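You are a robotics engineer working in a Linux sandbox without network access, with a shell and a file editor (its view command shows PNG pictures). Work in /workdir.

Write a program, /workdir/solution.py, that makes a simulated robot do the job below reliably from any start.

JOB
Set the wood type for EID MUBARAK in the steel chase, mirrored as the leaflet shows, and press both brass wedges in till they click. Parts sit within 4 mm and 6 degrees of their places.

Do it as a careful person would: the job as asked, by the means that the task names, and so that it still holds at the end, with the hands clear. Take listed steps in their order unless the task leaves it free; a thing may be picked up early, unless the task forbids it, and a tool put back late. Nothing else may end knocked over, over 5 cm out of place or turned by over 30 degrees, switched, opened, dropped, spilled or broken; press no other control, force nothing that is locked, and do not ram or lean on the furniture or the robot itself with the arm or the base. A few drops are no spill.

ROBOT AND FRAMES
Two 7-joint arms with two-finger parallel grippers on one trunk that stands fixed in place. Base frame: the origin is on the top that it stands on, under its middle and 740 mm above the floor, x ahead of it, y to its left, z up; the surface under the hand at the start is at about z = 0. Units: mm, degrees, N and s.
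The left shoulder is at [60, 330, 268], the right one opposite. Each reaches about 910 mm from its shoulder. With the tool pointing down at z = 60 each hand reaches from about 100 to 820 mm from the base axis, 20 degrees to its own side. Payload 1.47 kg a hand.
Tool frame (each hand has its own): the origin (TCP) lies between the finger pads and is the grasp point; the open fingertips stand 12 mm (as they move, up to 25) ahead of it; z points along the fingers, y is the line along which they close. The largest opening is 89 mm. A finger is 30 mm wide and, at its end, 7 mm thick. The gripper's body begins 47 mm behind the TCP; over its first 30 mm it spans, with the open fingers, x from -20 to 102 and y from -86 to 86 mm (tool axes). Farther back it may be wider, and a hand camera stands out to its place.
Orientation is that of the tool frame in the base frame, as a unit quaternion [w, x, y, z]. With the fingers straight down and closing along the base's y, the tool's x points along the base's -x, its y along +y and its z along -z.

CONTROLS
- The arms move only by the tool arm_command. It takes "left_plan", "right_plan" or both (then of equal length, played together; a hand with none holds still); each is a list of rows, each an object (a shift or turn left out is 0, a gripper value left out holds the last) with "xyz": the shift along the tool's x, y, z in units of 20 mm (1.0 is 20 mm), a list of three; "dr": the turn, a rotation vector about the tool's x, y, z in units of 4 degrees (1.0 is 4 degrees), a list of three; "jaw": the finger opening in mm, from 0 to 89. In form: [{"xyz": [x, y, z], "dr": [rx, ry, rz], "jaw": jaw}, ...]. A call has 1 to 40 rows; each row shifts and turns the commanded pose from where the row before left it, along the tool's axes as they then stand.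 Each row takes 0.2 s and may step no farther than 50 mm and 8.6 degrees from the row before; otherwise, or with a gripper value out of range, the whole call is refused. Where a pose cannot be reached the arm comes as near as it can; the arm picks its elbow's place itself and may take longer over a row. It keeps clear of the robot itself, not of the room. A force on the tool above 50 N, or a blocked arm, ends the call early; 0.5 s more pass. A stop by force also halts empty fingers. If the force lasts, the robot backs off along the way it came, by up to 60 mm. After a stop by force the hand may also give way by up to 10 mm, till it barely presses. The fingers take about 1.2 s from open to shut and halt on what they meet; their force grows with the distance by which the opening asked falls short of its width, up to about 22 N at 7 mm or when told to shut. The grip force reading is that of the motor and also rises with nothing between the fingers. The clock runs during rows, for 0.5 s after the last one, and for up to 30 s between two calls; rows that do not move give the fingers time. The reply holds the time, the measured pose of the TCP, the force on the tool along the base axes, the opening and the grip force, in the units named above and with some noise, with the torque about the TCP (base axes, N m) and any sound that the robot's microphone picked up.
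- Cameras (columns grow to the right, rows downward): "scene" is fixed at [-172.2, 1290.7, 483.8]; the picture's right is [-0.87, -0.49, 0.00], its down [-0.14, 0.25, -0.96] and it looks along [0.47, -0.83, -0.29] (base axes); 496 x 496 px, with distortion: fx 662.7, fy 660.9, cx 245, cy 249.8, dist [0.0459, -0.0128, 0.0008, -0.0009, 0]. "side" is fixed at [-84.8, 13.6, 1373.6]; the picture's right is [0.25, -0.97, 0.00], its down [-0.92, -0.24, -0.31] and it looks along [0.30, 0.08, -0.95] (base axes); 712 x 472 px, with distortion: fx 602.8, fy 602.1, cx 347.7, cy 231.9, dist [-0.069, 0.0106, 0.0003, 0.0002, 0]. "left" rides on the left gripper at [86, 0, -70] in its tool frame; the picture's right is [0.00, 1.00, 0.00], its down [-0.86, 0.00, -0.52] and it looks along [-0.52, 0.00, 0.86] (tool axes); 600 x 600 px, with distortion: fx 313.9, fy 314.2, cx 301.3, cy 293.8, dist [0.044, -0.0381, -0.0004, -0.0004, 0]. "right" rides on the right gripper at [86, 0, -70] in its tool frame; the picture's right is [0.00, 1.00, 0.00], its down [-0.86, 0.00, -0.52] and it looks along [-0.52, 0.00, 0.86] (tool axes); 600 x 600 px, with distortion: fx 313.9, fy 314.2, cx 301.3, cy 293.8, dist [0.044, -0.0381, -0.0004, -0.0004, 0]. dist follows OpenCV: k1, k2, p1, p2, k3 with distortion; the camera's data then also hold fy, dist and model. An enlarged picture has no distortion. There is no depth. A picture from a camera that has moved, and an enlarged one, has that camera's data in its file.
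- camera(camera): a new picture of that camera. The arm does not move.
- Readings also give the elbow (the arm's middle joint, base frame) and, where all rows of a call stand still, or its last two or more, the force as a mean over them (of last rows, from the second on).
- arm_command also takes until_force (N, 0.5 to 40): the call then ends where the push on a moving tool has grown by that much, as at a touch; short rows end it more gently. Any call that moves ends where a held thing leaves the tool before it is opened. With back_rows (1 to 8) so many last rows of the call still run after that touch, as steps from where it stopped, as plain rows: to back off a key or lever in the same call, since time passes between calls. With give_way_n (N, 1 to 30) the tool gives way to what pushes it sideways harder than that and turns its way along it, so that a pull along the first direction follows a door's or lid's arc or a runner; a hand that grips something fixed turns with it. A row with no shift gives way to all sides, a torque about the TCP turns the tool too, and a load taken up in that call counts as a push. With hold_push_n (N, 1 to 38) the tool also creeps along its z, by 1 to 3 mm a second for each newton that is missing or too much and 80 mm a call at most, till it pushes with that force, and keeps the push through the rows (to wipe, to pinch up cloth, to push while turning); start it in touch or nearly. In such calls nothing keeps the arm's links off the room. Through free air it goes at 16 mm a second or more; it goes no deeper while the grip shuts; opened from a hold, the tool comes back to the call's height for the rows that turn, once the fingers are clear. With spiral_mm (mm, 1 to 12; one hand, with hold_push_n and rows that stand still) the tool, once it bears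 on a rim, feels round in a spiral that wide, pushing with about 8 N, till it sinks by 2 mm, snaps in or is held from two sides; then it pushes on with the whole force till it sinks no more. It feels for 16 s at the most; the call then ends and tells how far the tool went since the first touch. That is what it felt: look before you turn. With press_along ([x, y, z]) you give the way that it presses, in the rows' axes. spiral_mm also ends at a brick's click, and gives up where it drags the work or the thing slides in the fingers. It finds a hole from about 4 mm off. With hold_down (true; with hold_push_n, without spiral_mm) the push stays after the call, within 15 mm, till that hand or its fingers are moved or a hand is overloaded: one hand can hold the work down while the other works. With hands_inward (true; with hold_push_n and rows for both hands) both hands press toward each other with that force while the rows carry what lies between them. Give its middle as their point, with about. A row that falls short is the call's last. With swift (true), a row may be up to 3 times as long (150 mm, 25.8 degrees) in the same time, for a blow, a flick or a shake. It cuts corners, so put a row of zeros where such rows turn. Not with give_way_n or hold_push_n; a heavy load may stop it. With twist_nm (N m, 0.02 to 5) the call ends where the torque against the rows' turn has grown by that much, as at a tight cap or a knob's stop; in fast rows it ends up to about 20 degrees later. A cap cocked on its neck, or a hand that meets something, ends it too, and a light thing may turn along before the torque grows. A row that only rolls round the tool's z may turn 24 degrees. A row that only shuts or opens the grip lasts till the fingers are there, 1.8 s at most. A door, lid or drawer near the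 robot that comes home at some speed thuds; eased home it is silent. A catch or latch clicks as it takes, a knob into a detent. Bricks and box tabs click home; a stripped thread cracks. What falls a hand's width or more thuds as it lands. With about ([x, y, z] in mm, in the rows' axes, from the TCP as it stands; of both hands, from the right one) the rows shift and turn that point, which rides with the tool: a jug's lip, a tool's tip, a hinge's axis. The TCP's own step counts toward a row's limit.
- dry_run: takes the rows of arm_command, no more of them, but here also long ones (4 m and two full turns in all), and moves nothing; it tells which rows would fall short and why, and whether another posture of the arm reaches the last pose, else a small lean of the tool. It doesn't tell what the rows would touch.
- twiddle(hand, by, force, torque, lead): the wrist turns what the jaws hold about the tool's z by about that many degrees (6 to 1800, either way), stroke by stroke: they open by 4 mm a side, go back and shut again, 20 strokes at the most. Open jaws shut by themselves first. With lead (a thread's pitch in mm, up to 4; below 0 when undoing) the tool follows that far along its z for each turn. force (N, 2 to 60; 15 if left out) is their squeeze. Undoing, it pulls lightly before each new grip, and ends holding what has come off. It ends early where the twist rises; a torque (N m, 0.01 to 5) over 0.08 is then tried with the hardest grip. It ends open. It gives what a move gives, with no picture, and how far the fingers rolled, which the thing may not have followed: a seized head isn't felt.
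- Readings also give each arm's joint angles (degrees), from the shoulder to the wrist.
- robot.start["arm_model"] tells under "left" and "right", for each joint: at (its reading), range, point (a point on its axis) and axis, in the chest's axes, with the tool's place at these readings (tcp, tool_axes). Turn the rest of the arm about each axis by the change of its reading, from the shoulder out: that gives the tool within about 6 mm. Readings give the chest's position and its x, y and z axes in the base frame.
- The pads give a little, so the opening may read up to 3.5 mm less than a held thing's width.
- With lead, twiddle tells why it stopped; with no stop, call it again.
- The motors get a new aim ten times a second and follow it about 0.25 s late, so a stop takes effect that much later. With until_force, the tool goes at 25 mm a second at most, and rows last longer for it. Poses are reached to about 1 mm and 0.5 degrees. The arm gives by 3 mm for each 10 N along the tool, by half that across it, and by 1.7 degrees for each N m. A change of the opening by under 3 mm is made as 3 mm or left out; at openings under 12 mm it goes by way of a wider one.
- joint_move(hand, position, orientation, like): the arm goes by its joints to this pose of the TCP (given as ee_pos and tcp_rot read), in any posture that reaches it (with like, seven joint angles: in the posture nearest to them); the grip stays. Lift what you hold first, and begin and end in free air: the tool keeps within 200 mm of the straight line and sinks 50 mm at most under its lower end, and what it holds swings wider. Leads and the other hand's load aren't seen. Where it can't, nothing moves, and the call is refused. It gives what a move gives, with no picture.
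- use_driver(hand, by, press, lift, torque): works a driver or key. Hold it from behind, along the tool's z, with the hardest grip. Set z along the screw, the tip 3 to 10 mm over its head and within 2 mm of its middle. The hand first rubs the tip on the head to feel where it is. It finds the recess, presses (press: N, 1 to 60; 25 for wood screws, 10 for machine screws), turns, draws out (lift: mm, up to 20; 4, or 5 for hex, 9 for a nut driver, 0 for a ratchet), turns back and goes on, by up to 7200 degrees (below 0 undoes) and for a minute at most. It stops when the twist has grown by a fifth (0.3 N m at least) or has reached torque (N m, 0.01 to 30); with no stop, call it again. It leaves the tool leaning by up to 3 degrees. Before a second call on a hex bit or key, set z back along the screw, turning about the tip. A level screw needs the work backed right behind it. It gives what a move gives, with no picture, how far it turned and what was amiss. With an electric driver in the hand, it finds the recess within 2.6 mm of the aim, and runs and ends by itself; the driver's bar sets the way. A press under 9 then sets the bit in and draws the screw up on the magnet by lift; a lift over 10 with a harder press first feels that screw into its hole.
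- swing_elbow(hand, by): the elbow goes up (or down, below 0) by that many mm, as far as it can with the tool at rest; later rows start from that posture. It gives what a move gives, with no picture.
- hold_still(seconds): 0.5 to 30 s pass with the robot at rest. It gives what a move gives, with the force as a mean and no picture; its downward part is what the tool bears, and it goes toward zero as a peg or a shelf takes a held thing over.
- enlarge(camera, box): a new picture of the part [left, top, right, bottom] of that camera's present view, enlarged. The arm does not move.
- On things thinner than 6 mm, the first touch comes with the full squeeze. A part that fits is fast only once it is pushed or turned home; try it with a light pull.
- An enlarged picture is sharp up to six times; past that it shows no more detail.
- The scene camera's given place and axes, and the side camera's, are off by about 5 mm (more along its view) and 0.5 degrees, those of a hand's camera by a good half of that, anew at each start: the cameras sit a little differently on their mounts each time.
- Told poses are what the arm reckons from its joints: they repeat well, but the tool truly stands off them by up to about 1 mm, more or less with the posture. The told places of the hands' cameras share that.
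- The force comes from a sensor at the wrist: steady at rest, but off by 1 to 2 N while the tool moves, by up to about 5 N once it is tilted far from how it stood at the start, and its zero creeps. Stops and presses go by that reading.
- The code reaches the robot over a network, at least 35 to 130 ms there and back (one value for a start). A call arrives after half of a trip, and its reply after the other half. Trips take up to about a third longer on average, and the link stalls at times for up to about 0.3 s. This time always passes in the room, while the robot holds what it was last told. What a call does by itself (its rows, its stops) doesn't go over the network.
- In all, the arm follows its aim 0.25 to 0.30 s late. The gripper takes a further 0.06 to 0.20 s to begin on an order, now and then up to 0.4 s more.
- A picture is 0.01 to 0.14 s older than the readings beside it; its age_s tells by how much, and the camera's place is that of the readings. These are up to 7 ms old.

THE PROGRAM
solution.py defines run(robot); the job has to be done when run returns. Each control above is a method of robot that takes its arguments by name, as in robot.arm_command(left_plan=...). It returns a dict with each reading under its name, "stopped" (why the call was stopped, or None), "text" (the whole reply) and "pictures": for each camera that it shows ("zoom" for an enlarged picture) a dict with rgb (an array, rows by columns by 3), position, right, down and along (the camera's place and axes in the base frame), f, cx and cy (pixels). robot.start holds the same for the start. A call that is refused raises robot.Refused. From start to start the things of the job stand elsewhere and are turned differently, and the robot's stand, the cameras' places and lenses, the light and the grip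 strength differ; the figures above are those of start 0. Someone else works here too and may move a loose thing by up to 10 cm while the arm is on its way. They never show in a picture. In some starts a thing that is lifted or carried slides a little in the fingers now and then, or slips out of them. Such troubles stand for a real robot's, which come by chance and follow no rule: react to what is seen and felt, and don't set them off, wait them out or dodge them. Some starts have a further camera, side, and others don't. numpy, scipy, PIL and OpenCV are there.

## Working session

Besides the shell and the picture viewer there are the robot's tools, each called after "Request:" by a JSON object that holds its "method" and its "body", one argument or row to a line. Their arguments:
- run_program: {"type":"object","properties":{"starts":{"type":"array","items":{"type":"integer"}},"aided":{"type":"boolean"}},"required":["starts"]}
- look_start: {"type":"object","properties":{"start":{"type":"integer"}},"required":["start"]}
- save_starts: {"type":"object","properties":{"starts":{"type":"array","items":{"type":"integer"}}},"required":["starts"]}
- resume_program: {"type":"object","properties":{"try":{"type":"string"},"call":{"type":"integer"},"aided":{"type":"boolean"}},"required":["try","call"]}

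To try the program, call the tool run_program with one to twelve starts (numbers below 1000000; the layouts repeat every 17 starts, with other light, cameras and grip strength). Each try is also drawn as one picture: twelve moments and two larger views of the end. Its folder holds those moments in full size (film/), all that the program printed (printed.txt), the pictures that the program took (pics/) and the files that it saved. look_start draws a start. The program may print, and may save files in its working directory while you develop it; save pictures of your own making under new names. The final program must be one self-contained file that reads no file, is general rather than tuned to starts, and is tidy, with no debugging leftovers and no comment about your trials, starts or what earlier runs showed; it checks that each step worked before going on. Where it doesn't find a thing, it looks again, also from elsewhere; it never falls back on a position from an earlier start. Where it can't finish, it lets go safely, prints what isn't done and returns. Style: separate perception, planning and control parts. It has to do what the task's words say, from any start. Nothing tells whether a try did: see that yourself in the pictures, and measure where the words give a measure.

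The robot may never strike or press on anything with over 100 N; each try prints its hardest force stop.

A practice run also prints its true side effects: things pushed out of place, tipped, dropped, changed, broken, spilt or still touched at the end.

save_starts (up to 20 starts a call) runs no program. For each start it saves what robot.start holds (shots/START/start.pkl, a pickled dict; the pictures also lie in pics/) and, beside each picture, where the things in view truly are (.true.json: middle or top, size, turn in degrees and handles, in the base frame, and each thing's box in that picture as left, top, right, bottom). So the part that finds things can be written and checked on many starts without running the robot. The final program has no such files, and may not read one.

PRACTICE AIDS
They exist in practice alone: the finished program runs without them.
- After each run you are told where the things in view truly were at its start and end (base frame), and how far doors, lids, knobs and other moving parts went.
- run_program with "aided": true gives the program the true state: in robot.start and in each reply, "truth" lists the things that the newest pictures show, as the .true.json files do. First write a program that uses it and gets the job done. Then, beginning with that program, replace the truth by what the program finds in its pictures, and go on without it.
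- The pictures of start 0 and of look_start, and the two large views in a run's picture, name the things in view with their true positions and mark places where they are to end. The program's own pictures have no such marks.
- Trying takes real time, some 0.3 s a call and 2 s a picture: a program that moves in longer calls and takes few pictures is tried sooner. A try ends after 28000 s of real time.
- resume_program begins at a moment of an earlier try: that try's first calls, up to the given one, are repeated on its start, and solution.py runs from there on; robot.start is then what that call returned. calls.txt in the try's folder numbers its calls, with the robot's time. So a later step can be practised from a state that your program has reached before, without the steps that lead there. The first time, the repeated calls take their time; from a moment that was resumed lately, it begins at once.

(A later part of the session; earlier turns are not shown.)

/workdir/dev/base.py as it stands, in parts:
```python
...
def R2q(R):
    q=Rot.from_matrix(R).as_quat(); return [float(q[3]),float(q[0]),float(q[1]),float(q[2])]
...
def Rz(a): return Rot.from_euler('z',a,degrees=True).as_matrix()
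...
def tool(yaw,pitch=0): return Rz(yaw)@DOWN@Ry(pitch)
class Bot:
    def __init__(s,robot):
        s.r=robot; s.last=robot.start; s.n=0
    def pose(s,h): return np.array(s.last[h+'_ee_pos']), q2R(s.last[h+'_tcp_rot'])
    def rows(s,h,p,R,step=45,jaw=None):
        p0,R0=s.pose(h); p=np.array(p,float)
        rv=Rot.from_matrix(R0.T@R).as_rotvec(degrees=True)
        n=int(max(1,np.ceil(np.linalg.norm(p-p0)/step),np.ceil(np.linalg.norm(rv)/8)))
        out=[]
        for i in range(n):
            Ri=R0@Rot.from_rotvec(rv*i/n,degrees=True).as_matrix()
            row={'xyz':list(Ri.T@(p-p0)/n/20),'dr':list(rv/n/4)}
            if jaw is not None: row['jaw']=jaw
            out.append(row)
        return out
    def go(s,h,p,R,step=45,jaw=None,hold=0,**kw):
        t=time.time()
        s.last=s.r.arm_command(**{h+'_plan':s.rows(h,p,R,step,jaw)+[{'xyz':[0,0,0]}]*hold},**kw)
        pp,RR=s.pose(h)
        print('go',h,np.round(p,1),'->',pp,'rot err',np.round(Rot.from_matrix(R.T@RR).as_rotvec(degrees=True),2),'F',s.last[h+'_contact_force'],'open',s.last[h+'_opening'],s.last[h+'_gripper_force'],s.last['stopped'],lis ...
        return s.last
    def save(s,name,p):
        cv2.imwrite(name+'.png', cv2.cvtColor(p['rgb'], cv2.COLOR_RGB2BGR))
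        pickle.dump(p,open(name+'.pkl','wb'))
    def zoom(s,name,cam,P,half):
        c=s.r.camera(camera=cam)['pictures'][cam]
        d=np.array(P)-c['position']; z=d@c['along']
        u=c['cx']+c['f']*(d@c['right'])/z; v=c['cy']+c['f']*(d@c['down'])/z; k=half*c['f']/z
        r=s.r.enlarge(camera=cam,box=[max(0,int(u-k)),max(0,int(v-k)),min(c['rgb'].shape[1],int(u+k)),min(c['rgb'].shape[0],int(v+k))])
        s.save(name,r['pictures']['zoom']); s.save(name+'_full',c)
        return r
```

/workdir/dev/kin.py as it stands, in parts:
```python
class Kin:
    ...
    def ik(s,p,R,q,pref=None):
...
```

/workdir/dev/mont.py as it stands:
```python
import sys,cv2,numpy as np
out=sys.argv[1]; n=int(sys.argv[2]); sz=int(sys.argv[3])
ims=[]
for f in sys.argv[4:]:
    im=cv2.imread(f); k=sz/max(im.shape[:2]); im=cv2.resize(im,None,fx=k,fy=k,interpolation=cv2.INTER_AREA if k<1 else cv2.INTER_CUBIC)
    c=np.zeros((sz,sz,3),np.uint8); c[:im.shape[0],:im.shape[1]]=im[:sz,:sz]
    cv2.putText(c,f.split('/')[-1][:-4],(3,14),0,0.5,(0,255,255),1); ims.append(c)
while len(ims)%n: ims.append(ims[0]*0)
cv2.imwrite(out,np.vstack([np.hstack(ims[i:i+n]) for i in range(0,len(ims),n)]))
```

Request:
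{"method": "run_program", "body": {
  "starts": [3]
}}

```text
start 3: the program ran to its end; ended at 82 s after 53 calls; force stops 0; side effects: none; picture: runs/006_start3/film.png
truly, at the start (base frame, mm): steel type chase middle [330.0, 1.0, 8.0], turned -88.0 degrees; crescent type block middle [185.0, 8.0, 12.0], turned 84.0 degrees; letter e type block middle [429.0, 318.0, 20.0], turned 48.0 degrees; letter i type block middle [468.0, -187.0, 12.0], turned 176.0 degrees; letter d type block middle [150.0, 79.0, 12.0], turned 171.0 degrees; star type block middle [207.0, 133.0, 12.0], turned 124.0 degrees; letter m type block middle [376.0, -372.0, 12.0], turned -25.0 degrees; letter u type block middle [135.0, 266.0, 12.0], turned 58.0 degrees; letter b type block middle [380.0, -293.0, 20.0], turned -42.0 degrees; letter a type block middle [281.0, -199.0, 20.0], turned -38.0 degrees; letter r type block middle [439.0, 89.0, 12.0], turned -173.0 degrees; letter a type block middle [306.0, -292.0, 20.0], turned 84.0 degrees; letter k type block middle [452.0, 262.0, 20.0], turned -167.0 degrees; brass wedge middle [212.0, -62.0, 8.0], turned 21.0 degrees; brass wedge middle [459.0, -53.0, 8.0], turned -93.0 degrees; type leaflet middle [619.0, -10.0, 133.0], turned -90.0 degrees
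truly, at the end (base frame, mm): steel type chase middle [329.0, 1.0, 8.0], turned -88.0 degrees; crescent type block middle [185.0, 8.0, 12.0], turned 84.0 degrees; letter e type block middle [426.0, 317.0, 20.0], turned 48.0 degrees; letter i type block middle [468.0, -187.0, 12.0], turned 176.0 degrees; letter d type block middle [150.0, 79.0, 12.0], turned 171.0 degrees; star type block middle [207.0, 133.0, 12.0], turned 124.0 degrees; letter m type block middle [376.0, -372.0, 12.0], turned -25.0 degrees; letter u type block middle [135.0, 266.0, 12.0], turned 58.0 degrees; letter b type block middle [380.0, -293.0, 20.0], turned -42.0 degrees; letter a type block middle [281.0, -199.0, 20.0], turned -38.0 degrees; letter r type block middle [439.0, 89.0, 12.0], turned -173.0 degrees; letter a type block middle [306.0, -292.0, 20.0], turned 84.0 degrees; letter k type block middle [448.0, 261.0, 20.0], turned -167.0 degrees; brass wedge middle [212.0, -62.0, 8.0], turned 21.0 degrees; brass wedge middle [459.0, -53.0, 8.0], turned -93.0 degrees; type board middle [340.0, 259.0, 4.0], turned -90.0 degrees
 -0.8  72.5] rot err [-0.09  0.24  0.38] F [0.2, 0.0, -0.4] open 0.0 21.6 None [] [9.3, 5.9, 44.1, 140.9, -6.9, 34.9, -29.5] real 1.3
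go left [330   0  60] -> [3.314e+02 2.000e-01 6.040e+01] rot err [-0.07 -0.41 -0.19] F [0.3, 0.1, 0.0] open 0.0 21.0 None [] [9.5, 11.9, 40.4, 136.9, -13.7, 35.1, -27.2] real 1.7
go left [330   0  15] -> [330.1  -0.5  39.6] rot err [-0.16 -0.33 -0.27] F [-0.1, 0.2, 0.6] open 0.0 22.4 stopped in row 10 (left hand): the force on the tool changed by as much as was asked; the commanded pose now lies on the row's line, as far along as the tool got [] [11.6, 15.5, 37.9, 137.1, -18.4, 32.2, -23.6] real 3.4
   rim [330.3, -0.4, 39.6] [0.2, -0.1, 0.1]
go left [330   0 150] -> [329.5   0.7 149.8] rot err [0.08 0.08 0.22] F [0.2, 0.0, -0.2] open 71.6 0.0 None [] [6.3, -3.5, 44.1, 133.5, 3.1, 48.9, -39.9] real 1.3
go left [330.    0.7 149.8] -> [3.305e+02 1.000e-01 1.502e+02] rot err [-0.08 -0.08 -0.16] F [0.6, -0.2, -0.1] open 88.3 0.0 None [] [6.3, -3.1, 44.1, 133.2, 2.9, 49.0, -39.6] real 2.1
go left [3.310e+02 1.000e-01 1.502e+02] -> [3.304e+02 2.000e-01 1.502e+02] rot err [0. 0. 0.] F [0.5, -0.1, -0.2] open 88.3 0.0 None [] [6.3, -3.2, 44.1, 133.2, 2.9, 49.0, -39.6] real 1.1
go left [330.4   0.7 150.2] -> [330.7   1.2 150.1] rot err [0.16 0.   0.  ] F [0.2, -0.3, -0.2] open 88.3 0.1 None [] [6.3, -3.3, 44.0, 133.4, 3.0, 49.0, -39.8] real 1.1
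go left [3.307e+02 2.000e-01 1.501e+02] -> [3.304e+02 2.000e-01 1.501e+02] rot err [-0.16 -0.   -0.  ] F [0.3, -0.2, -0.2] open 88.3 0.1 None [] [6.3, -3.1, 44.1, 133.2, 2.9, 49.0, -39.6] real 1.2
go left [3.304e+02 2.000e-01 1.491e+02] -> [3.305e+02 2.000e-01 1.489e+02] rot err [0. 0. 0.] F [0.4, 0.1, -0.2] open 88.3 0.2 None [] [6.3, -3.0, 44.1, 133.3, 2.8, 48.8, -39.5] real 1.1
go left [3.305e+02 2.000e-01 1.289e+02] -> [ 3.301e+02 -1.000e-01  1.291e+02] rot err [0. 0. 0.] F [0.3, -0.2, -0.2] open 88.3 0.1 None [] [6.4, -0.1, 44.3, 134.7, 0.1, 45.4, -37.4] real 1.8
go left [ 3.301e+02 -1.000e-01  1.291e+02] -> [ 3.303e+02 -1.000e-01  1.293e+02] rot err [0.16 0.   0.  ] F [0.4, -0.1, -0.3] open 88.3 0.0 None [] [6.4, -0.1, 44.3, 134.7, 0.1, 45.4, -37.4] real 1.1
go left [250 100 250] -> [249.9 100.1 250.2] rot err [ 0.04  0.2  -0.13] F [2.4, -0.5, 0.1] open 88.3 0.0 None [] [2.6, -23.3, 37.6, 129.2, 15.8, 90.1, 2.8] real 2.2
go left [230 150 120] -> [230.1 149.6 119.7] rot err [ 0.06  0.   -0.15] F [0.6, -1.9, -0.9] open 88.3 0.0 None [] [-11.0, -14.7, 26.3, 155.4, 42.3, 75.5, 27.8] real 3.0
```

```bash
cd /workdir; cat runs/006*/printed.txt | grep -v '^right\|^chest\|^left_'
```

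```text
go right [ 330 -450  300] -> [ 329.7 -450.1  299.3] rot err [ 0.11 -0.23  0.  ] F [0.0, 0.1, 0.0] open 88.7 0.1 None [] [47.8, -61.4, -43.3, 134.1, -37.5, 97.1, -162.1] real 2.3
jm [  26.   -34.9    2.5  161.4    1.8   53.5 -153. ] 0.0 -> [27.6, -35.0, 0.9, 161.5, 0.6, 53.4, -152.0] [299.8, 200.3, 149.8] None sim 1.7 real 1.6 fk [299.9 200.2 150.1]
t: 3.3
jm [ 31.6 -14.   12.7 154.9   4.9  38.9  30.1] 0.0 -> [30.9, -14.1, 13.2, 154.9, 5.5, 39.0, 29.5] [300.7, 100.2, 100.1] None sim 4.4 real 4.4 fk [300.3 100.7 100.1]
jm [ 30.3 -14.1  14.1 154.9   5.4  38.9 159.7] 0.0 -> [26.6, -14.4, 17.9, 154.9, 6.9, 39.1, 158.8] [300.2, 100.1, 99.8] None sim 3.4 real 4.1 fk [299.9 100.6  99.9]
jm [ 27.9 -38.4   1.9 180.7   1.9  37.7 -62.1] 0.0 -> [28.4, -38.5, 1.2, 180.7, 1.2, 37.7, -61.5] [240.1, 229.7, 59.8] None sim 5.1 real 5.2 fk [240.3 229.7  60.3]
go left [240 230  34] -> [239.6 230.5  34.3] rot err [-0.24 -0.08  0.4 ] F [-0.1, -0.2, 0.1] open 88.7 0.1 None [] [17.4, -29.8, 20.1, 181.1, 20.6, 28.9, -73.6] real 2.2
go left [240 230   5] -> [239.8 230.4  20.5] rot err [-0.08 -0.08 -0.08] F [-0.2, -0.2, 0.7] open 88.7 0.0 stopped in row 7 (left hand): the force on the tool changed by as much as was asked; the commanded pose now lies on the row's line, as far along as the tool got [] [17.3, -23.6, 20.5, 181.1, 21.2, 22.7, -73.4] real 1.6
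   jaw 88 [240.0, 230.3, 20.5] [0.0, 0.0, 0.2]
go left [240 230  34] -> [241.2 228.4  28.8] rot err [ 0.08  0.08 -0.16] F [-1.8, -1.7, 8.2] open 60.8 2.5 None [] [15.2, -27.1, 24.0, 180.7, 24.7, 26.3, -75.4] real 1.7
go left [240 230   5] -> [241.2 228.4  30.7] rot err [ 0.    0.   -0.16] F [-2.9, 0.9, 6.9] open 51.1 2.7 stopped in row 3 (left hand): the force on the tool changed by as much as was asked; the commanded pose now lies on the row's line, as far along as the tool got [] [15.2, -27.8, 23.9, 180.6, 24.4, 27.3, -75.3] real 2.4
   jaw 60 [241.5, 228.3, 29.0] [-0.3, -0.3, 1.0]
go left [240 230  34] -> [239.4 229.9  33.9] rot err [ 0.16 -0.   -0.16] F [0.1, -0.1, -0.2] open 41.9 0.0 None [] [15.6, -30.1, 23.6, 181.1, 24.4, 29.0, -75.2] real 2.2
go left [240 230   5] -> [239.6 230.   32. ] rot err [ 0.    0.   -0.16] F [0.4, 0.3, 1.0] open 41.9 0.1 stopped in row 3 (left hand): the force on the tool changed by as much as was asked; the commanded pose now lies on the row's line, as far along as the tool got [] [15.5, -29.1, 23.6, 181.1, 24.4, 28.1, -75.3] real 1.3
   jaw 42 [239.6, 230.0, 32.0] [0.4, 0.1, 0.6]
go left [240 230  34] -> [240.6 229.9  33.9] rot err [-0.4  -0.08  0.4 ] F [0.2, 0.2, -0.3] open 34.4 0.0 None [] [15.0, -29.2, 23.3, 180.5, 23.7, 29.2, -75.8] real 1.7
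go left [240 230   5] -> [240.5 229.9  32.9] rot err [-0.4  -0.08  0.4 ] F [-0.3, 0.0, 0.4] open 34.1 0.0 stopped in row 2 (left hand): the force on the tool changed by as much as was asked; the commanded pose now lies on the row's line, as far along as the tool got [] [15.1, -28.8, 23.3, 180.5, 23.8, 28.8, -75.8] real 1.2
   jaw 34 [240.5, 229.9, 32.9] [-0.3, -0.1, 0.2]
go left [240 230  34] -> [239.7 229.9  34. ] rot err [ 0.32  0.16 -0.16] F [0.0, -0.1, -0.1] open 20.1 0.0 None [] [15.8, -30.1, 23.5, 181.2, 24.3, 28.7, -75.1] real 1.7
go left [240 230   5] -> [239.8 229.9  33.5] rot err [ 0.32  0.16 -0.16] F [0.2, 0.1, 0.2] open 20.1 0.0 stopped in row 3 (left hand): the force on the tool changed by as much as was asked; the commanded pose now lies on the row's line, as far along as the tool got [] [15.7, -29.8, 23.5, 181.2, 24.3, 28.5, -75.1] real 1.7
   jaw 20 [239.8, 229.9, 33.5] [-0.1, 0.1, 0.3]
go left [240 230  34] -> [240.  229.8  33.7] rot err [-0.16  0.   -0.08] F [0.0, -0.1, -0.1] open 0.0 21.3 None [] [15.4, -29.4, 23.4, 180.8, 24.0, 28.9, -75.2] real 1.7
go left [240 230   5] -> [240.  229.6  32.2] rot err [-0.16  0.   -0.08] F [0.1, 0.3, 0.9] open 0.0 21.1 stopped in row 3 (left hand): the force on the tool changed by as much as was asked; the commanded pose now lies on the row's line, as far along as the tool got [] [15.4, -28.9, 23.4, 180.8, 24.0, 28.4, -75.2] real 1.2
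   jaw 0 [240.0, 229.6, 32.2] [0.0, -0.1, 0.4]
go left [240 230  80] -> [239.6 230.3  80.3] rot err [ 0.32  0.16 -0.08] F [0.1, 0.1, -0.2] open 0.0 21.2 None [] [15.3, -46.4, 20.8, 179.0, 20.6, 47.0, -74.3] real 1.3
go left [302   0  60] -> [ 3.012e+02 -3.000e-01  5.790e+01] rot err [-0.24 -0.41  0.22] F [0.1, 0.2, -0.6] open 0.0 20.8 None [] [10.7, 9.1, 42.3, 140.8, -11.2, 33.4, -26.2] real 1.9
go left [302   0  15] -> [302.1  -0.   29.6] rot err [0.16 0.16 0.3 ] F [0.2, 0.0, 0.7] open 0.0 20.8 stopped in row 12 (left hand): the force on the tool changed by as much as was asked; the commanded pose now lies on the row's line, as far along as the tool got [] [13.5, 14.3, 38.3, 141.4, -18.8, 28.4, -20.7] real 3.4
   floor [302.1, -0.0, 29.6] [0.2, 0.0, 0.4]
go left [302.1   0.   32.6] -> [302.  -0.  33.] rot err [-0.33  0.16 -0.27] F [0.2, 0.1, 0.0] open 0.0 20.9 None [] [12.9, 13.8, 39.0, 141.2, -17.3, 29.2, -21.5] real 1.1
go left [286.1   0.   32.6] -> [ 2.912e+02 -1.000e-01  3.240e+01] rot err [ 0.33 -0.32 -0.27] F [0.7, 0.3, -0.2] open 0.0 21.8 stopped in row 14 (left hand): the force on the tool changed by as much as was asked; the commanded pose now lies on the row's line, as far along as the tool got [] [14.1, 12.9, 39.2, 142.4, -17.9, 28.8, -19.4] real 3.7
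   side [291.3, -0.1, 32.4] [0.8, 0.1, -0.1]
go left [286.1   0.   32.6] -> [ 2.911e+02 -1.000e-01  3.250e+01] rot err [ 0.49 -0.32  0.06] F [0.7, -0.3, 0.1] open 0.0 21.7 stopped in row 5 (left hand): the force on the tool changed by as much as was asked; the commanded pose now lies on the row's line, as far along as the tool got [] [14.2, 12.8, 39.1, 142.5, -18.2, 28.6, -19.4] real 1.7
   side [291.3, 0.0, 32.5] [0.8, 0.5, 0.1]
go left [286.1   0.   32.6] -> [291.1   0.   32.6] rot err [0.4  0.25 0.06] F [1.2, -0.3, 0.2] open 0.0 21.0 stopped in row 6 (left hand): the force on the tool changed by as much as was asked; the commanded pose now lies on the row's line, as far along as the tool got [] [13.8, 12.6, 39.3, 142.9, -17.5, 28.1, -20.1] real 3.0
   side [291.3, 0.0, 32.5] [0.7, 0.2, -0.2]
go left [286.1   0.   32.6] -> [290.5   0.4  33.5] rot err [ 0.4   0.25 -0.27] F [7.9, 0.5, -1.8] open 0.0 21.4 None [] [13.7, 12.3, 39.5, 143.1, -17.1, 28.0, -20.2] real 2.6
   side [290.5, 0.4, 33.5] [7.9, 0.5, -1.6]
go left [302.1   0.   32.6] -> [2.974e+02 1.000e-01 3.100e+01] rot err [-0.24  0.08  0.22] F [0.5, -0.1, 0.2] open 0.0 21.8 None [] [13.3, 13.7, 38.9, 141.8, -17.7, 28.6, -21.3] real 1.4
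go left [302.1   0.   72.6] -> [301.3  -0.8  72.5] rot err [-0.09  0.24  0.38] F [0.2, 0.0, -0.4] open 0.0 21.6 None [] [9.3, 5.9, 44.1, 140.9, -6.9, 34.9, -29.5] real 1.3
go left [330   0  60] -> [3.314e+02 2.000e-01 6.040e+01] rot err [-0.07 -0.41 -0.19] F [0.3, 0.1, 0.0] open 0.0 21.0 None [] [9.5, 11.9, 40.4, 136.9, -13.7, 35.1, -27.2] real 1.7
go left [330   0  15] -> [330.1  -0.5  39.6] rot err [-0.16 -0.33 -0.27] F [-0.1, 0.2, 0.6] open 0.0 22.4 stopped in row 10 (left hand): the force on the tool changed by as much as was asked; the commanded pose now lies on the row's line, as far along as the tool got [] [11.6, 15.5, 37.9, 137.1, -18.4, 32.2, -23.6] real 3.4
   rim [330.3, -0.4, 39.6] [0.2, -0.1, 0.1]
go left [330   0 150] -> [329.5   0.7 149.8] rot err [0.08 0.08 0.22] F [0.2, 0.0, -0.2] open 71.6 0.0 None [] [6.3, -3.5, 44.1, 133.5, 3.1, 48.9, -39.9] real 1.3
go left [330.    0.7 149.8] -> [3.305e+02 1.000e-01 1.502e+02] rot err [-0.08 -0.08 -0.16] F [0.6, -0.2, -0.1] open 88.3 0.0 None [] [6.3, -3.1, 44.1, 133.2, 2.9, 49.0, -39.6] real 2.1
go left [3.310e+02 1.000e-01 1.502e+02] -> [3.304e+02 2.000e-01 1.502e+02] rot err [0. 0. 0.] F [0.5, -0.1, -0.2] open 88.3 0.0 None [] [6.3, -3.2, 44.1, 133.2, 2.9, 49.0, -39.6] real 1.1
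go left [330.4   0.7 150.2] -> [330.7   1.2 150.1] rot err [0.16 0.   0.  ] F [0.2, -0.3, -0.2] open 88.3 0.1 None [] [6.3, -3.3, 44.0, 133.4, 3.0, 49.0, -39.8] real 1.1
go left [3.307e+02 2.000e-01 1.501e+02] -> [3.304e+02 2.000e-01 1.501e+02] rot err [-0.16 -0.   -0.  ] F [0.3, -0.2, -0.2] open 88.3 0.1 None [] [6.3, -3.1, 44.1, 133.2, 2.9, 49.0, -39.6] real 1.2
go left [3.304e+02 2.000e-01 1.491e+02] -> [3.305e+02 2.000e-01 1.489e+02] rot err [0. 0. 0.] F [0.4, 0.1, -0.2] open 88.3 0.2 None [] [6.3, -3.0, 44.1, 133.3, 2.8, 48.8, -39.5] real 1.1
go left [3.305e+02 2.000e-01 1.289e+02] -> [ 3.301e+02 -1.000e-01  1.291e+02] rot err [0. 0. 0.] F [0.3, -0.2, -0.2] open 88.3 0.1 None [] [6.4, -0.1, 44.3, 134.7, 0.1, 45.4, -37.4] real 1.8
go left [ 3.301e+02 -1.000e-01  1.291e+02] -> [ 3.303e+02 -1.000e-01  1.293e+02] rot err [0.16 0.   0.  ] F [0.4, -0.1, -0.3] open 88.3 0.0 None [] [6.4, -0.1, 44.3, 134.7, 0.1, 45.4, -37.4] real 1.1
go left [250 100 250] -> [249.9 100.1 250.2] rot err [ 0.04  0.2  -0.13] F [2.4, -0.5, 0.1] open 88.3 0.0 None [] [2.6, -23.3, 37.6, 129.2, 15.8, 90.1, 2.8] real 2.2
go left [230 150 120] -> [230.1 149.6 119.7] rot err [ 0.06  0.   -0.15] F [0.6, -1.9, -0.9] open 88.3 0.0 None [] [-11.0, -14.7, 26.3, 155.4, 42.3, 75.5, 27.8] real 3.0
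```

```bash
cd /workdir; python3 - <<'E'
s=open('dev/base.py').read()
s=s.replace("s.r=robot; s.last=robot.start; s.n=0","s.r=robot; s.last=robot.start; s.n=0; s.cmd={h:s.pose(h) for h in ('left','right')}; s.K={h:Kin(robot.start,h) for h in ('left','right')}")
s=s.replace("p0,R0=s.pose(h); p=np.array(p,float)","p0,R0=s.cmd[h]; p=np.array(p,float)")
s=s.replace("""        pp,RR=s.pose(h)
""","""        pp,RR=s.pose(h)
        if s.last['stopped']:
            p0=s.cmd[h][0]; d=np.array(p)-p0; k=np.clip((pp-p0)@d/max(d@d,1e-9),0,1); s.cmd[h]=(p0+k*d,R)
        else: s.cmd[h]=(np.array(p,float),R)
        for k in s.last:
            if 'sound' in k or 'hear' in k: print('SOUND',k,s.last[k])
""")
s=s.replace("s.last['stopped'],list(s.last['pictures']),","str(s.last['stopped'])[:60],")
s=s.replace("class Bot:","np.set_printoptions(suppress=True)\ndef tip(o): return 25.5-55+np.sqrt(55**2-((o-18)/2)**2)\nclass Bot:")
s+='''
    def jm(s,h,p,R):
        K=s.K[h]; best=None
        for j7 in (-150,-50,50,150):
          for j3 in (0,-60,60):
            pref=np.radians([0,-10,j3,120,0,60,j7]); q,e=K.ik(np.array(p,float),R,pref,pref)
            c=e*1000+abs(q[2])*.3+abs(q[4])*.3+abs(q[6])*.2
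            if best is None or c<best[0]: best=(c,q,e)
        c,q,e=best
        s.last=s.r.joint_move(hand=h,position=list(map(float,p)),orientation=R2q(R),like=list(np.degrees(q)))
        s.cmd[h]=(np.array(p,float),R)
        print('jm',np.round(np.degrees(q),1),round(e,4),'->',s.last[h+'_joint angles'],s.last[h+'_ee_pos'],s.last['stopped'])
    def jaw(s,h,o):
        s.last=s.r.arm_command(**{h+'_plan':[{'jaw':o}]}); print('jaw',o,s.last[h+'_opening'],s.last[h+'_gripper_force'],s.last[h+'_contact_force'],s.last['stopped'],s.last['t'])
    def truth(s,name):
        for c in ('side',):
            T=s.r.camera(camera=c).get('truth',[])
        print('  TRUTH',[(t['centre'],t['yaw'],t['tilt'],t['foot_top_z']) for t in T if name in t['name']])
        return [t for t in T if name in t['name']]
'''
open('dev/base.py','w').write(s)
E
cat > dev/t4.py <<'E'
def grasp(al,flip,a,b):
    z=-np.array([np.cos(np.radians(al)),0,np.sin(np.radians(al))]); y=np.array([0,flip,0.]); x=np.cross(y,z)
    G=np.c_[x,y,z]
    return np.array([a,0,b])-z*tip(34),G
def run(robot):
    b=Bot(robot)
    def lying(yaw):
        z=-Rz(yaw)[:,0]; x=np.array([0,0,1.]); return np.c_[x,np.cross(z,x),z]
    def tumble(h,P,yaw,al,camtop,a,bb,dest,dyaw,tag):
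        W=lying(yaw)
        for flip in (1,-1):
            g,G=grasp(al,flip,a,bb)
            if (G[2,0]>0)==camtop: break
        p=P+W@g; R=W@G
        b.jm(h,p+[0,0,90],R); b.jaw(h,46)
        b.go(h,p+[0,0,20],R); b.go(h,p,R,step=8,until_force=6)
        b.zoom(tag+'a',h,P,40)
        b.jaw(h,20)
        b.go(h,p+[0,0,90],R)
        b.zoom(tag+'b',h,P+[0,0,90],40)
        W2=Rz(dyaw); p2=np.array(dest)+W2@g; R2=W2@G
        b.go(h,p2+[0,0,90],R2)
        b.go(h,p2+[0,0,8],R2); b.go(h,p2-[0,0,3],R2,step=3,until_force=3)
        b.zoom(tag+'c',h,dest,40); b.zoom(tag+'s','scene',dest,120)
        b.jaw(h,46); p3=b.cmd[h][0]
        b.go(h,p3+[0,0,90],R2)
        b.truth('wedge')
    def insert(h,P,yaw,dest,tag):
        R=tool(yaw); p=np.array(P)+[0,0,10.5-7.5+tip(34)]
        b.jm(h,p+[0,0,70],R); b.go(h,p,R,step=20); b.jaw(h,20); b.go(h,p+[0,0,50],R)
        R=tool(92); p=np.array(dest)+[0,0,10.5-7.5+tip(34)]
        b.go(h,p+[0,0,40],R); b.go(h,p+[0,0,14],R)
        b.zoom(tag+'a',h,dest,40)
        for F in (3,8):
            b.go(h,p-[0,0,3],R,step=2,until_force=F); print(b.last['text'].split('chest axes')[1])
        b.truth('wedge')
        b.jaw(h,46); b.go(h,p+[0,0,30],R); b.jaw(h,0); b.zoom(tag+'b',h,dest,40); b.truth('wedge')
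        top=np.array(dest)+[0,0,10.5+24.4]
        b.go(h,top+[0,0,8],R)
        for F in (5,10,15,20,30,40):
            b.go(h,top-[0,0,15],R,step=2,until_force=F); print(b.last['text'].split('chest axes')[1])
            b.go(h,top+[0,0,8],R)
        b.go(h,top+[0,0,50],R); b.jaw(h,46);  b.zoom(tag+'c',h,dest,40); b.truth('wedge')
    b.go('right',[330,-450,300],tool(0))
    tumble('left',np.array([459,-53,7.5]),-93,60,False,6.5,-1,[330,259,18.5],90,'A')
    C=np.array([330,1,0.]); RC=Rz(-88)
    insert('left',[330,259,18.5],90,C+RC@[-63,28,15.5],'I')
    b.go('left',[330,300,300],tool(90))
    tumble('right',np.array([212,-62,7.5]),21,30,True,1.5,4,[215,-110,10.5],-120,'B')
E
cat dev/base.py dev/kin.py dev/t4.py > solution.py
```

```text
(no output)
```

Request:
{"method": "run_program", "body": {
  "starts": [3],
  "aided": true
}}

```text
start 3: the program ran to its end; ended at 87 s after 77 calls; force stops 0; side effects: none; picture: runs/007_start3/film.png
truly, at the start (base frame, mm): steel type chase middle [330.0, 1.0, 8.0], turned -88.0 degrees; crescent type block middle [185.0, 8.0, 12.0], turned 84.0 degrees; letter e type block middle [429.0, 318.0, 20.0], turned 48.0 degrees; letter i type block middle [468.0, -187.0, 12.0], turned 176.0 degrees; letter d type block middle [150.0, 79.0, 12.0], turned 171.0 degrees; star type block middle [207.0, 133.0, 12.0], turned 124.0 degrees; letter m type block middle [376.0, -372.0, 12.0], turned -25.0 degrees; letter u type block middle [135.0, 266.0, 12.0], turned 58.0 degrees; letter b type block middle [380.0, -293.0, 20.0], turned -42.0 degrees; letter a type block middle [281.0, -199.0, 20.0], turned -38.0 degrees; letter r type block middle [439.0, 89.0, 12.0], turned -173.0 degrees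; letter a type block middle [306.0, -292.0, 20.0], turned 84.0 degrees; letter k type block middle [452.0, 262.0, 20.0], turned -167.0 degrees; brass wedge middle [212.0, -62.0, 8.0], turned 21.0 degrees; brass wedge middle [459.0, -53.0, 8.0], turned -93.0 degrees; type leaflet middle [619.0, -10.0, 133.0], turned -90.0 degrees
truly, at the end (base frame, mm): steel type chase middle [330.0, 1.0, 8.0], turned -88.0 degrees; crescent type block middle [185.0, 8.0, 12.0], turned 84.0 degrees; letter e type block middle [429.0, 318.0, 20.0], turned 48.0 degrees; letter i type block middle [468.0, -187.0, 12.0], turned 176.0 degrees; letter d type block middle [150.0, 79.0, 12.0], turned 171.0 degrees; star type block middle [207.0, 133.0, 12.0], turned 124.0 degrees; letter m type block middle [376.0, -372.0, 12.0], turned -25.0 degrees; letter u type block middle [135.0, 266.0, 12.0], turned 58.0 degrees; letter b type block middle [380.0, -293.0, 20.0], turned -42.0 degrees; letter a type block middle [281.0, -199.0, 20.0], turned -38.0 degrees; letter r type block middle [439.0, 89.0, 12.0], turned -173.0 degrees; letter a type block middle [306.0, -292.0, 20.0], turned 84.0 degrees; letter k type block middle [452.0, 262.0, 20.0], turned -167.0 degrees; brass wedge middle [277.0, -83.0, 25.0], turned -174.0 degrees; brass wedge middle [352.0, 176.0, 10.0], turned -61.0 degrees; type board middle [282.0, -255.0, 4.0], turned -79.0 degrees
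 35.4] -> [356.3  64.8  39.5] rot err [ 0.09 -0.24 -0.11] F [-2.3, 1.8, 7.6] open 0.0 22.1 None [24.8, 8.1, 16.5, 143.9, -5.2, 28.4, -42.2] real 4.1
: [[1.0, 0.0, 0.0001], [0.0, 1.0, 0.0], [-0.0001, 0.0, 1.0]]
go left [355.8  64.9  58.4] -> [355.8  64.8  59.3] rot err [ 0.08  0.08 -0.11] F [0.4, 0.1, -0.1] open 0.0 22.3 None [24.4, 4.5, 17.3, 143.9, -2.7, 31.7, -44.1] real 1.1
go left [355.8  64.9 100.4] -> [355.9  64.9 101.5] rot err [0.24 0.09 0.06] F [0.3, -0.1, -0.1] open 0.0 22.0 None [24.1, -2.1, 17.8, 142.4, 0.9, 39.3, -46.8] real 0.8
jaw 46 45.9 0.0 [0.3, 0.1, -0.3] None 66.5
  TRUTH [([212.0, -62.0, 8.0], 21.0, 90, [0.0, 15.0]), ([352.0, 176.0, 10.0], -61.0, 108, [0.0, 21.0])]
go left [330 300 300] -> [329.8 299.9 300.3] rot err [0.24 0.08 0.16] F [0.2, 0.2, -0.5] open 45.9 0.0 None [14.1, -41.9, -5.6, 140.3, -3.7, 81.3, -79.7] real 2.1
jm [  58.7  -39.1   16.8  176.1  -30.6   26.1 -101.5] 0.0 -> [59.5, -38.9, 16.1, 175.9, -31.8, 26.7, -100.3] [196.1, -68.0, 120.9] None
jaw 46 45.6 0.1 [0.8, -1.5, -1.5] None 72.8
go right [196.6 -67.9  50.6] -> [196.8 -68.   50.2] rot err [ 0.   -0.19  0.24] F [1.2, -1.4, -1.4] open 45.6 0.1 None [56.0, -15.0, 9.7, 170.3, -83.1, 18.4, -55.9] real 1.6
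go right [196.6 -67.9  30.6] -> [196.7 -68.1  30.3] rot err [-0.05 -0.07  0.14] F [0.6, -1.5, -1.4] open 45.6 0.1 None [54.9, -8.0, 10.8, 167.4, -95.3, 19.3, -43.3] real 1.3
jaw 20 33.5 28.3 [0.9, -1.7, -0.9] None 77.3
go right [196.6 -67.9 120.6] -> [196.2 -68.4 120.2] rot err [-0.07  0.04  0.14] F [0.9, -2.1, -2.0] open 33.5 28.1 None [72.8, -37.0, -1.1, 174.4, -48.6, 32.1, -89.5] real 2.3
go right [ 203.5 -130.   117. ] -> [199.3 -87.4 119. ] rot err [ 25.26 -24.28 -92.64] F [1.0, -1.3, -2.0] open 33.5 27.7 None [100.0, -84.5, -67.0, 181.1, -88.5, 63.8, -47.8] real 5.7
go right [ 203.5 -130.    35. ] -> [ 273.7 -102.3   86.8] rot err [ 25.26 -24.28 -92.64] F [1.3, -1.6, -2.4] open 33.5 27.4 None [96.1, -80.3, -85.6, 173.4, -101.8, 57.0, -59.0] real 1.5
go right [ 203.5 -130.    24. ] -> [ 283.9 -103.3   82.7] rot err [ 25.24 -24.31 -92.81] F [1.0, -1.4, -2.2] open 33.5 27.7 None [96.8, -79.8, -87.4, 171.9, -102.9, 56.1, -59.9] real 2.5
jaw 46 45.6 0.0 [0.9, -1.6, -1.1] None 85.9
go right [ 203.5 -130.   114. ] -> [202.  -88.2 117.4] rot err [ 25.13 -24.5  -92.76] F [1.3, -1.1, -1.2] open 45.6 0.0 None [99.6, -84.3, -67.8, 181.0, -89.3, 63.6, -48.2] real 1.1
  TRUTH [([277.0, -83.0, 25.0], -174.0, 180, [15.0, 36.0]), ([352.0, 176.0, 10.0], -61.0, 108, [0.0, 21.0])]
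```

```bash
cd /workdir; R=$(ls -d runs/* | tail -1); cat $R/printed.txt | cut -c1-200;  python3 dev/mont.py pics/a.png 4 400 $R/A{a,b,c,s}.png $R/B{a,b,c,s}.png $R/I{a,b,c}.png
```

```text
go right [ 330 -450  300] -> [ 329.7 -450.1  299.3] rot err [ 0.11 -0.23  0.  ] F [0.0, 0.1, 0.0] open 88.7 0.1 None [47.8, -61.4, -43.3, 134.1, -37.5, 97.1, -162.1] real 1.5
jm [-45.4  64.5  74.5 134.7  -4.7   8.4 -81.1] 0.0 -> [-45.6, 65.1, 74.4, 134.7, -6.5, 8.6, -79.8] [459.8, -32.5, 116.4] None
jaw 46 45.6 0.1 [-4.5, -1.3, -2.0] None 5.9
go left [460.1 -32.5  46.5] -> [460.3 -32.4  46.2] rot err [-0.14  0.28  0.01] F [-4.3, -1.1, -1.9] open 45.6 0.1 None [-41.1, 72.9, 65.8, 131.8, -10.0, 4.8, -85.4] real 2.1
go left [460.1 -32.5  26.5] -> [460.2 -32.3  26.2] rot err [-0.07  0.2   0.05] F [-4.3, -1.1, -1.7] open 45.6 0.1 None [-40.0, 75.1, 63.6, 130.7, -11.0, 3.9, -86.8] real 1.3
jaw 20 33.5 27.9 [-4.4, -0.9, -1.7] None 9.9
go left [460.1 -32.5 116.5] -> [459.3 -31.8 116.4] rot err [-0.1   0.1  -0.06] F [-4.3, -1.1, -2.7] open 33.5 27.8 None [-45.9, 65.5, 74.3, 134.8, -8.1, 8.6, -78.6] real 1.5
go left [330.  278.  129.1] -> [357.1 213.2 126.8] rot err [  9.61   0.78 -35.53] F [-1.5, -1.0, -1.4] open 33.5 27.5 None [-89.6, 117.6, 102.4, 146.9, -69.4, 97.6, -175.4] real 6.4
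go left [330.  278.   47.1] -> [351.4 211.3 118.8] rot err [  9.32   1.06 -35.6 ] F [-1.8, -1.4, -1.4] open 33.5 27.9 None [-91.2, 117.9, 100.6, 148.4, -70.7, 97.3, -175.5] real 1.0
go left [330.  278.   36.1] -> [347.4 209.2 109.5] rot err [  9.42   1.24 -36.27] F [-1.6, -0.8, -1.5] open 33.5 27.9 None [-92.5, 118.2, 98.4, 149.5, -72.0, 96.8, -175.2] real 2.4
jaw 46 45.9 0.1 [-1.3, -0.8, -0.6] None 19.6
go left [330.  278.  126.1] -> [385.6 217.6 190.2] rot err [  9.21   1.2  -36.01] F [-1.3, -0.7, -0.7] open 45.6 0.0 None [-81.8, 106.0, 112.6, 138.4, -58.7, 94.6, -174.4] real 1.1
  TRUTH [([212.0, -62.0, 8.0], 21.0, 90, [0.0, 15.0]), ([352.0, 176.0, 10.0], -61.0, 108, [0.0, 21.0])]
jm [ 14.6 -28.5   0.2 163.5   0.2  45.  -75.4] 0.0 -> [14.9, -28.7, -0.2, 163.6, 0.0, 45.1, -75.3] [329.9, 259.0, 116.9] None
go left [330.  259.   46.4] -> [329.7 259.1  46. ] rot err [-0.08 -0.08 -0.  ] F [-0.1, -0.2, -0.1] open 45.9 0.1 None [15.1, -13.8, -0.4, 167.3, -0.1, 26.5, -75.3] real 2.6
jaw 20 20.1 0.1 [0.3, 0.0, 0.0] None 27.5
go left [330.  259.   96.4] -> [329.6 259.2  96.5] rot err [ 0.08  0.08 -0.  ] F [0.2, 0.0, -0.1] open 20.1 0.0 None [15.1, -25.2, -0.5, 165.1, -0.2, 40.0, -75.2] real 1.0
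go left [355.8  64.9  83.4] -> [356.   66.4  83.3] rot err [ 0.16  0.   -0.27] F [0.0, 0.0, 0.1] open 20.1 0.0 None [25.7, 0.6, 16.0, 143.2, -0.3, 36.2, -45.9] real 2.1
go left [355.8  64.9  57.4] -> [356.   64.4  57.7] rot err [ 0.    0.   -0.11] F [-0.1, 0.0, -0.4] open 19.5 0.1 None [25.8, 4.9, 15.9, 143.7, -2.7, 31.5, -44.0] real 1.9
go left [355.8  64.9  40.4] -> [356.2  64.4  40.5] rot err [ 0.16  0.   -0.11] F [0.1, 0.2, 0.1] open 19.5 0.1 None [26.0, 7.8, 15.4, 144.0, -4.4, 28.5, -42.7] real 2.3
: [[1.0, 0.0, 0.0], [0.0, 1.0, 0.0], [0.0, 0.0, 1.0]]
go left [355.8  64.9  40.4] -> [356.   64.5  40.4] rot err [ 0.16  0.   -0.11] F [0.1, 0.0, 0.0] open 19.5 0.0 None [26.0, 7.8, 15.4, 144.1, -4.4, 28.5, -42.7] real 1.0
: [[1.0, 0.0, 0.0], [0.0, 1.0, 0.0], [0.0, 0.0, 1.0]]
  TRUTH [([212.0, -62.0, 8.0], 21.0, 90, [0.0, 15.0]), ([352.0, 176.0, 10.0], -61.0, 108, [0.0, 21.0])]
jaw 46 45.6 0.0 [0.1, -0.1, 0.1] None 37.2
go left [355.8  64.9  73.4] -> [355.6  65.6  73.3] rot err [ 0.16  0.   -0.11] F [0.1, 0.3, -0.4] open 45.6 0.0 None [25.4, 2.1, 16.4, 143.6, -1.1, 34.3, -45.2] real 1.0
jaw 0 0.0 21.2 [-0.2, 0.1, -0.2] None 39.7
  TRUTH [([212.0, -62.0, 8.0], 21.0, 90, [0.0, 15.0]), ([352.0, 176.0, 10.0], -61.0, 108, [0.0, 21.0])]
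go left [355.8  64.9  58.4] -> [355.6  64.8  58.5] rot err [ 0.16  0.   -0.11] F [0.1, -0.1, -0.2] open 0.0 21.5 None [25.5, 4.6, 16.2, 143.9, -2.5, 31.6, -44.1] real 1.0
go left [355.8  64.9  35.4] -> [355.9  64.6  39.7] rot err [ 0.16  0.   -0.11] F [0.0, 0.0, 0.6] open 0.0 21.2 stopped in row 12 (left hand): the force on the tool changed [25.7, 7.9, 15.7, 144.1, -4.
: [[1.0, 0.0, 0.0], [0.0, 1.0, 0.0], [0.0, 0.0, 1.0]]
stopped in row 12 (left hand): the force on the tool changed by as much as was asked; the commanded pose now lies on the row's line, as far along as the tool got
go left [355.8  64.9  58.4] -> [355.3  65.1  58.8] rot err [ 0.16  0.   -0.11] F [0.3, 0.0, 0.1] open 0.0 21.6 None [25.3, 4.5, 16.4, 144.0, -2.5, 31.6, -44.1] real 1.6
go left [355.8  64.9  35.4] -> [355.8  64.6  39.8] rot err [ 0.16  0.   -0.11] F [0.1, 0.1, 0.1] open 0.0 21.4 stopped in row 12 (left hand): the force on the tool changed [25.5, 7.9, 15.9, 144.1, -4.
: [[1.0, 0.0, 0.0], [0.0, 1.0, 0.0], [0.0, 0.0, 1.0]]
stopped in row 12 (left hand): the force on the tool changed by as much as was asked; the commanded pose now lies on the row's line, as far along as the tool got
go left [355.8  64.9  58.4] -> [355.3  65.3  58.2] rot err [ 0.16  0.   -0.11] F [0.0, 0.3, -0.1] open 0.0 21.1 None [25.1, 4.6, 16.6, 144.0, -2.6, 31.5, -44.1] real 1.3
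go left [355.8  64.9  35.4] -> [355.9  65.   39.7] rot err [ 0.09 -0.24 -0.11] F [-3.3, 2.5, 10.4] open 0.0 22.5 None [25.4, 8.0, 16.0, 144.0, -5.0, 28.5, -42.3] real 3.7
: [[1.0, 0.0, 0.0001], [0.0, 1.0, 0.0], [-0.0001, 0.0, 1.0]]
go left [355.8  64.9  58.4] -> [355.7  65.2  57.7] rot err [ 0.    0.   -0.11] F [0.2, 0.2, -0.1] open 0.0 22.1 None [24.9, 4.7, 16.7, 144.0, -2.7, 31.4, -44.0] real 1.8
go left [355.8  64.9  35.4] -> [355.8  64.6  39.6] rot err [ 0.09 -0.24 -0.11] F [-3.1, 2.6, 10.2] open 0.0 22.1 None [25.3, 8.1, 16.1, 143.9, -5.1, 28.5, -42.2] real 3.0
: [[1.0, 0.0, 0.0001], [0.0, 1.0, 0.0], [-0.0001, 0.0, 1.0]]
go left [355.8  64.9  58.4] -> [355.3  65.2  58.3] rot err [ 0.16  0.   -0.11] F [0.3, 0.1, -0.3] open 0.0 21.1 None [24.7, 4.6, 16.9, 144.0, -2.6, 31.5, -44.1] real 1.0
go left [355.8  64.9  35.4] -> [356.3  64.2  39.5] rot err [ 0.09 -0.24  0.06] F [-3.2, 2.5, 10.6] open 0.0 21.7 None [25.1, 8.1, 16.3, 143.9, -5.2, 28.5, -42.1] real 2.8
: [[1.0, 0.0, 0.0001], [0.0, 1.0, 0.0], [-0.0001, 0.0, 1.0]]
go left [355.8  64.9  58.4] -> [355.5  65.4  58.7] rot err [ 0.16  0.   -0.11] F [0.0, -0.1, 0.0] open 0.0 21.5 None [24.5, 4.6, 17.1, 143.9, -2.7, 31.6, -44.1] real 1.6
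go left [355.8  64.9  35.4] -> [356.3  64.8  39.5] rot err [ 0.09 -0.24 -0.11] F [-2.3, 1.8, 7.6] open 0.0 22.1 None [24.8, 8.1, 16.5, 143.9, -5.2, 28.4, -42.2] real 4.1
: [[1.0, 0.0, 0.0001], [0.0, 1.0, 0.0], [-0.0001, 0.0, 1.0]]
go left [355.8  64.9  58.4] -> [355.8  64.8  59.3] rot err [ 0.08  0.08 -0.11] F [0.4, 0.1, -0.1] open 0.0 22.3 None [24.4, 4.5, 17.3, 143.9, -2.7, 31.7, -44.1] real 1.1
go left [355.8  64.9 100.4] -> [355.9  64.9 101.5] rot err [0.24 0.09 0.06] F [0.3, -0.1, -0.1] open 0.0 22.0 None [24.1, -2.1, 17.8, 142.4, 0.9, 39.3, -46.8] real 0.8
jaw 46 45.9 0.0 [0.3, 0.1, -0.3] None 66.5
  TRUTH [([212.0, -62.0, 8.0], 21.0, 90, [0.0, 15.0]), ([352.0, 176.0, 10.0], -61.0, 108, [0.0, 21.0])]
go left [330 300 300] -> [329.8 299.9 300.3] rot err [0.24 0.08 0.16] F [0.2, 0.2, -0.5] open 45.9 0.0 None [14.1, -41.9, -5.6, 140.3, -3.7, 81.3, -79.7] real 2.1
jm [  58.7  -39.1   16.8  176.1  -30.6   26.1 -101.5] 0.0 -> [59.5, -38.9, 16.1, 175.9, -31.8, 26.7, -100.3] [196.1, -68.0, 120.9] None
jaw 46 45.6 0.1 [0.8, -1.5, -1.5] None 72.8
go right [196.6 -67.9  50.6] -> [196.8 -68.   50.2] rot err [ 0.   -0.19  0.24] F [1.2, -1.4, -1.4] open 45.6 0.1 None [56.0, -15.0, 9.7, 170.3, -83.1, 18.4, -55.9] real 1.6
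go right [196.6 -67.9  30.6] -> [196.7 -68.1  30.3] rot err [-0.05 -0.07  0.14] F [0.6, -1.5, -1.4] open 45.6 0.1 None [54.9, -8.0, 10.8, 167.4, -95.3, 19.3, -43.3] real 1.3
jaw 20 33.5 28.3 [0.9, -1.7, -0.9] None 77.3
go right [196.6 -67.9 120.6] -> [196.2 -68.4 120.2] rot err [-0.07  0.04  0.14] F [0.9, -2.1, -2.0] open 33.5 28.1 None [72.8, -37.0, -1.1, 174.4, -48.6, 32.1, -89.5] real 2.3
go right [ 203.5 -130.   117. ] -> [199.3 -87.4 119. ] rot err [ 25.26 -24.28 -92.64] F [1.0, -1.3, -2.0] open 33.5 27.7 None [100.0, -84.5, -67.0, 181.1, -88.5, 63.8, -47.8] real 5.7
go right [ 203.5 -130.    35. ] -> [ 273.7 -102.3   86.8] rot err [ 25.26 -24.28 -92.64] F [1.3, -1.6, -2.4] open 33.5 27.4 None [96.1, -80.3, -85.6, 173.4, -101.8, 57.0, -59.0] real 1.5
go right [ 203.5 -130.    24. ] -> [ 283.9 -103.3   82.7] rot err [ 25.24 -24.31 -92.81] F [1.0, -1.4, -2.2] open 33.5 27.7 None [96.8, -79.8, -87.4, 171.9, -102.9, 56.1, -59.9] real 2.5
jaw 46 45.6 0.0 [0.9, -1.6, -1.1] None 85.9
go right [ 203.5 -130.   114. ] -> [202.  -88.2 117.4] rot err [ 25.13 -24.5  -92.76] F [1.3, -1.1, -1.2] open 45.6 0.0 None [99.6, -84.3, -67.8, 181.0, -89.3, 63.6, -48.2] real 1.1
  TRUTH [([277.0, -83.0, 25.0], -174.0, 180, [15.0, 36.0]), ([352.0, 176.0, 10.0], -61.0, 108, [0.0, 21.0])]
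```

```bash
cd /workdir; python3 - <<'E'
s=open('dev/base.py').read()
s=s.replace("print('go',h,np.round(p,1),'->',pp,'rot err',np.round(Rot.from_matrix(R.T@RR).as_rotvec(degrees=True),2),","print('go',np.round(p,1),np.round(pp-p,1),round(np.degrees(Rot.from_matrix(R.T@RR).magnitude()),1),")
s=s.replace("str(s.last['stopped'])[:60],s.last[h+'_joint angles'],'real %.1f'%(time.time()-t))","str(s.last['stopped'])[:20])")
open('dev/base.py','w').write(s)
s=open('dev/t4.py').read()
i=s.index("    b.go('right',[330,-450,300],tool(0))")
s=s[:i]+'''    b.go('left',[330,350,300],tool(90))
    C=np.array([330,1,0.]); RC=Rz(-88)
    tumble('right',np.array([212,-62,7.5]),21,30,True,1.5,4,[205,-85,10.5],21,'B')
    t=b.truth('wedge')[0]
    insert('right',[205,-85,10.5],21,C+RC@[-63,28,15.5],'I')
    h='right'
    b.go(h,[420,-110,200],tool(0,0)); b.go(h,[470,-110,130],tool(0,0)); b.zoom('L',h,[550,-140,40],75)
    print('x\\n'*1500)
'''
s=s.replace("top-[0,0,15],R,step=2","top-[0,0,20],R,step=1")
s=s.replace("print(b.last['text'].split('chest axes')[1])","print(b.last['text'].split('chest axes')[1][40:160])")
open('dev/t4.py','w').write(s)
E
cat dev/base.py dev/kin.py dev/t4.py > solution.py
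```

```text
(no output)
```

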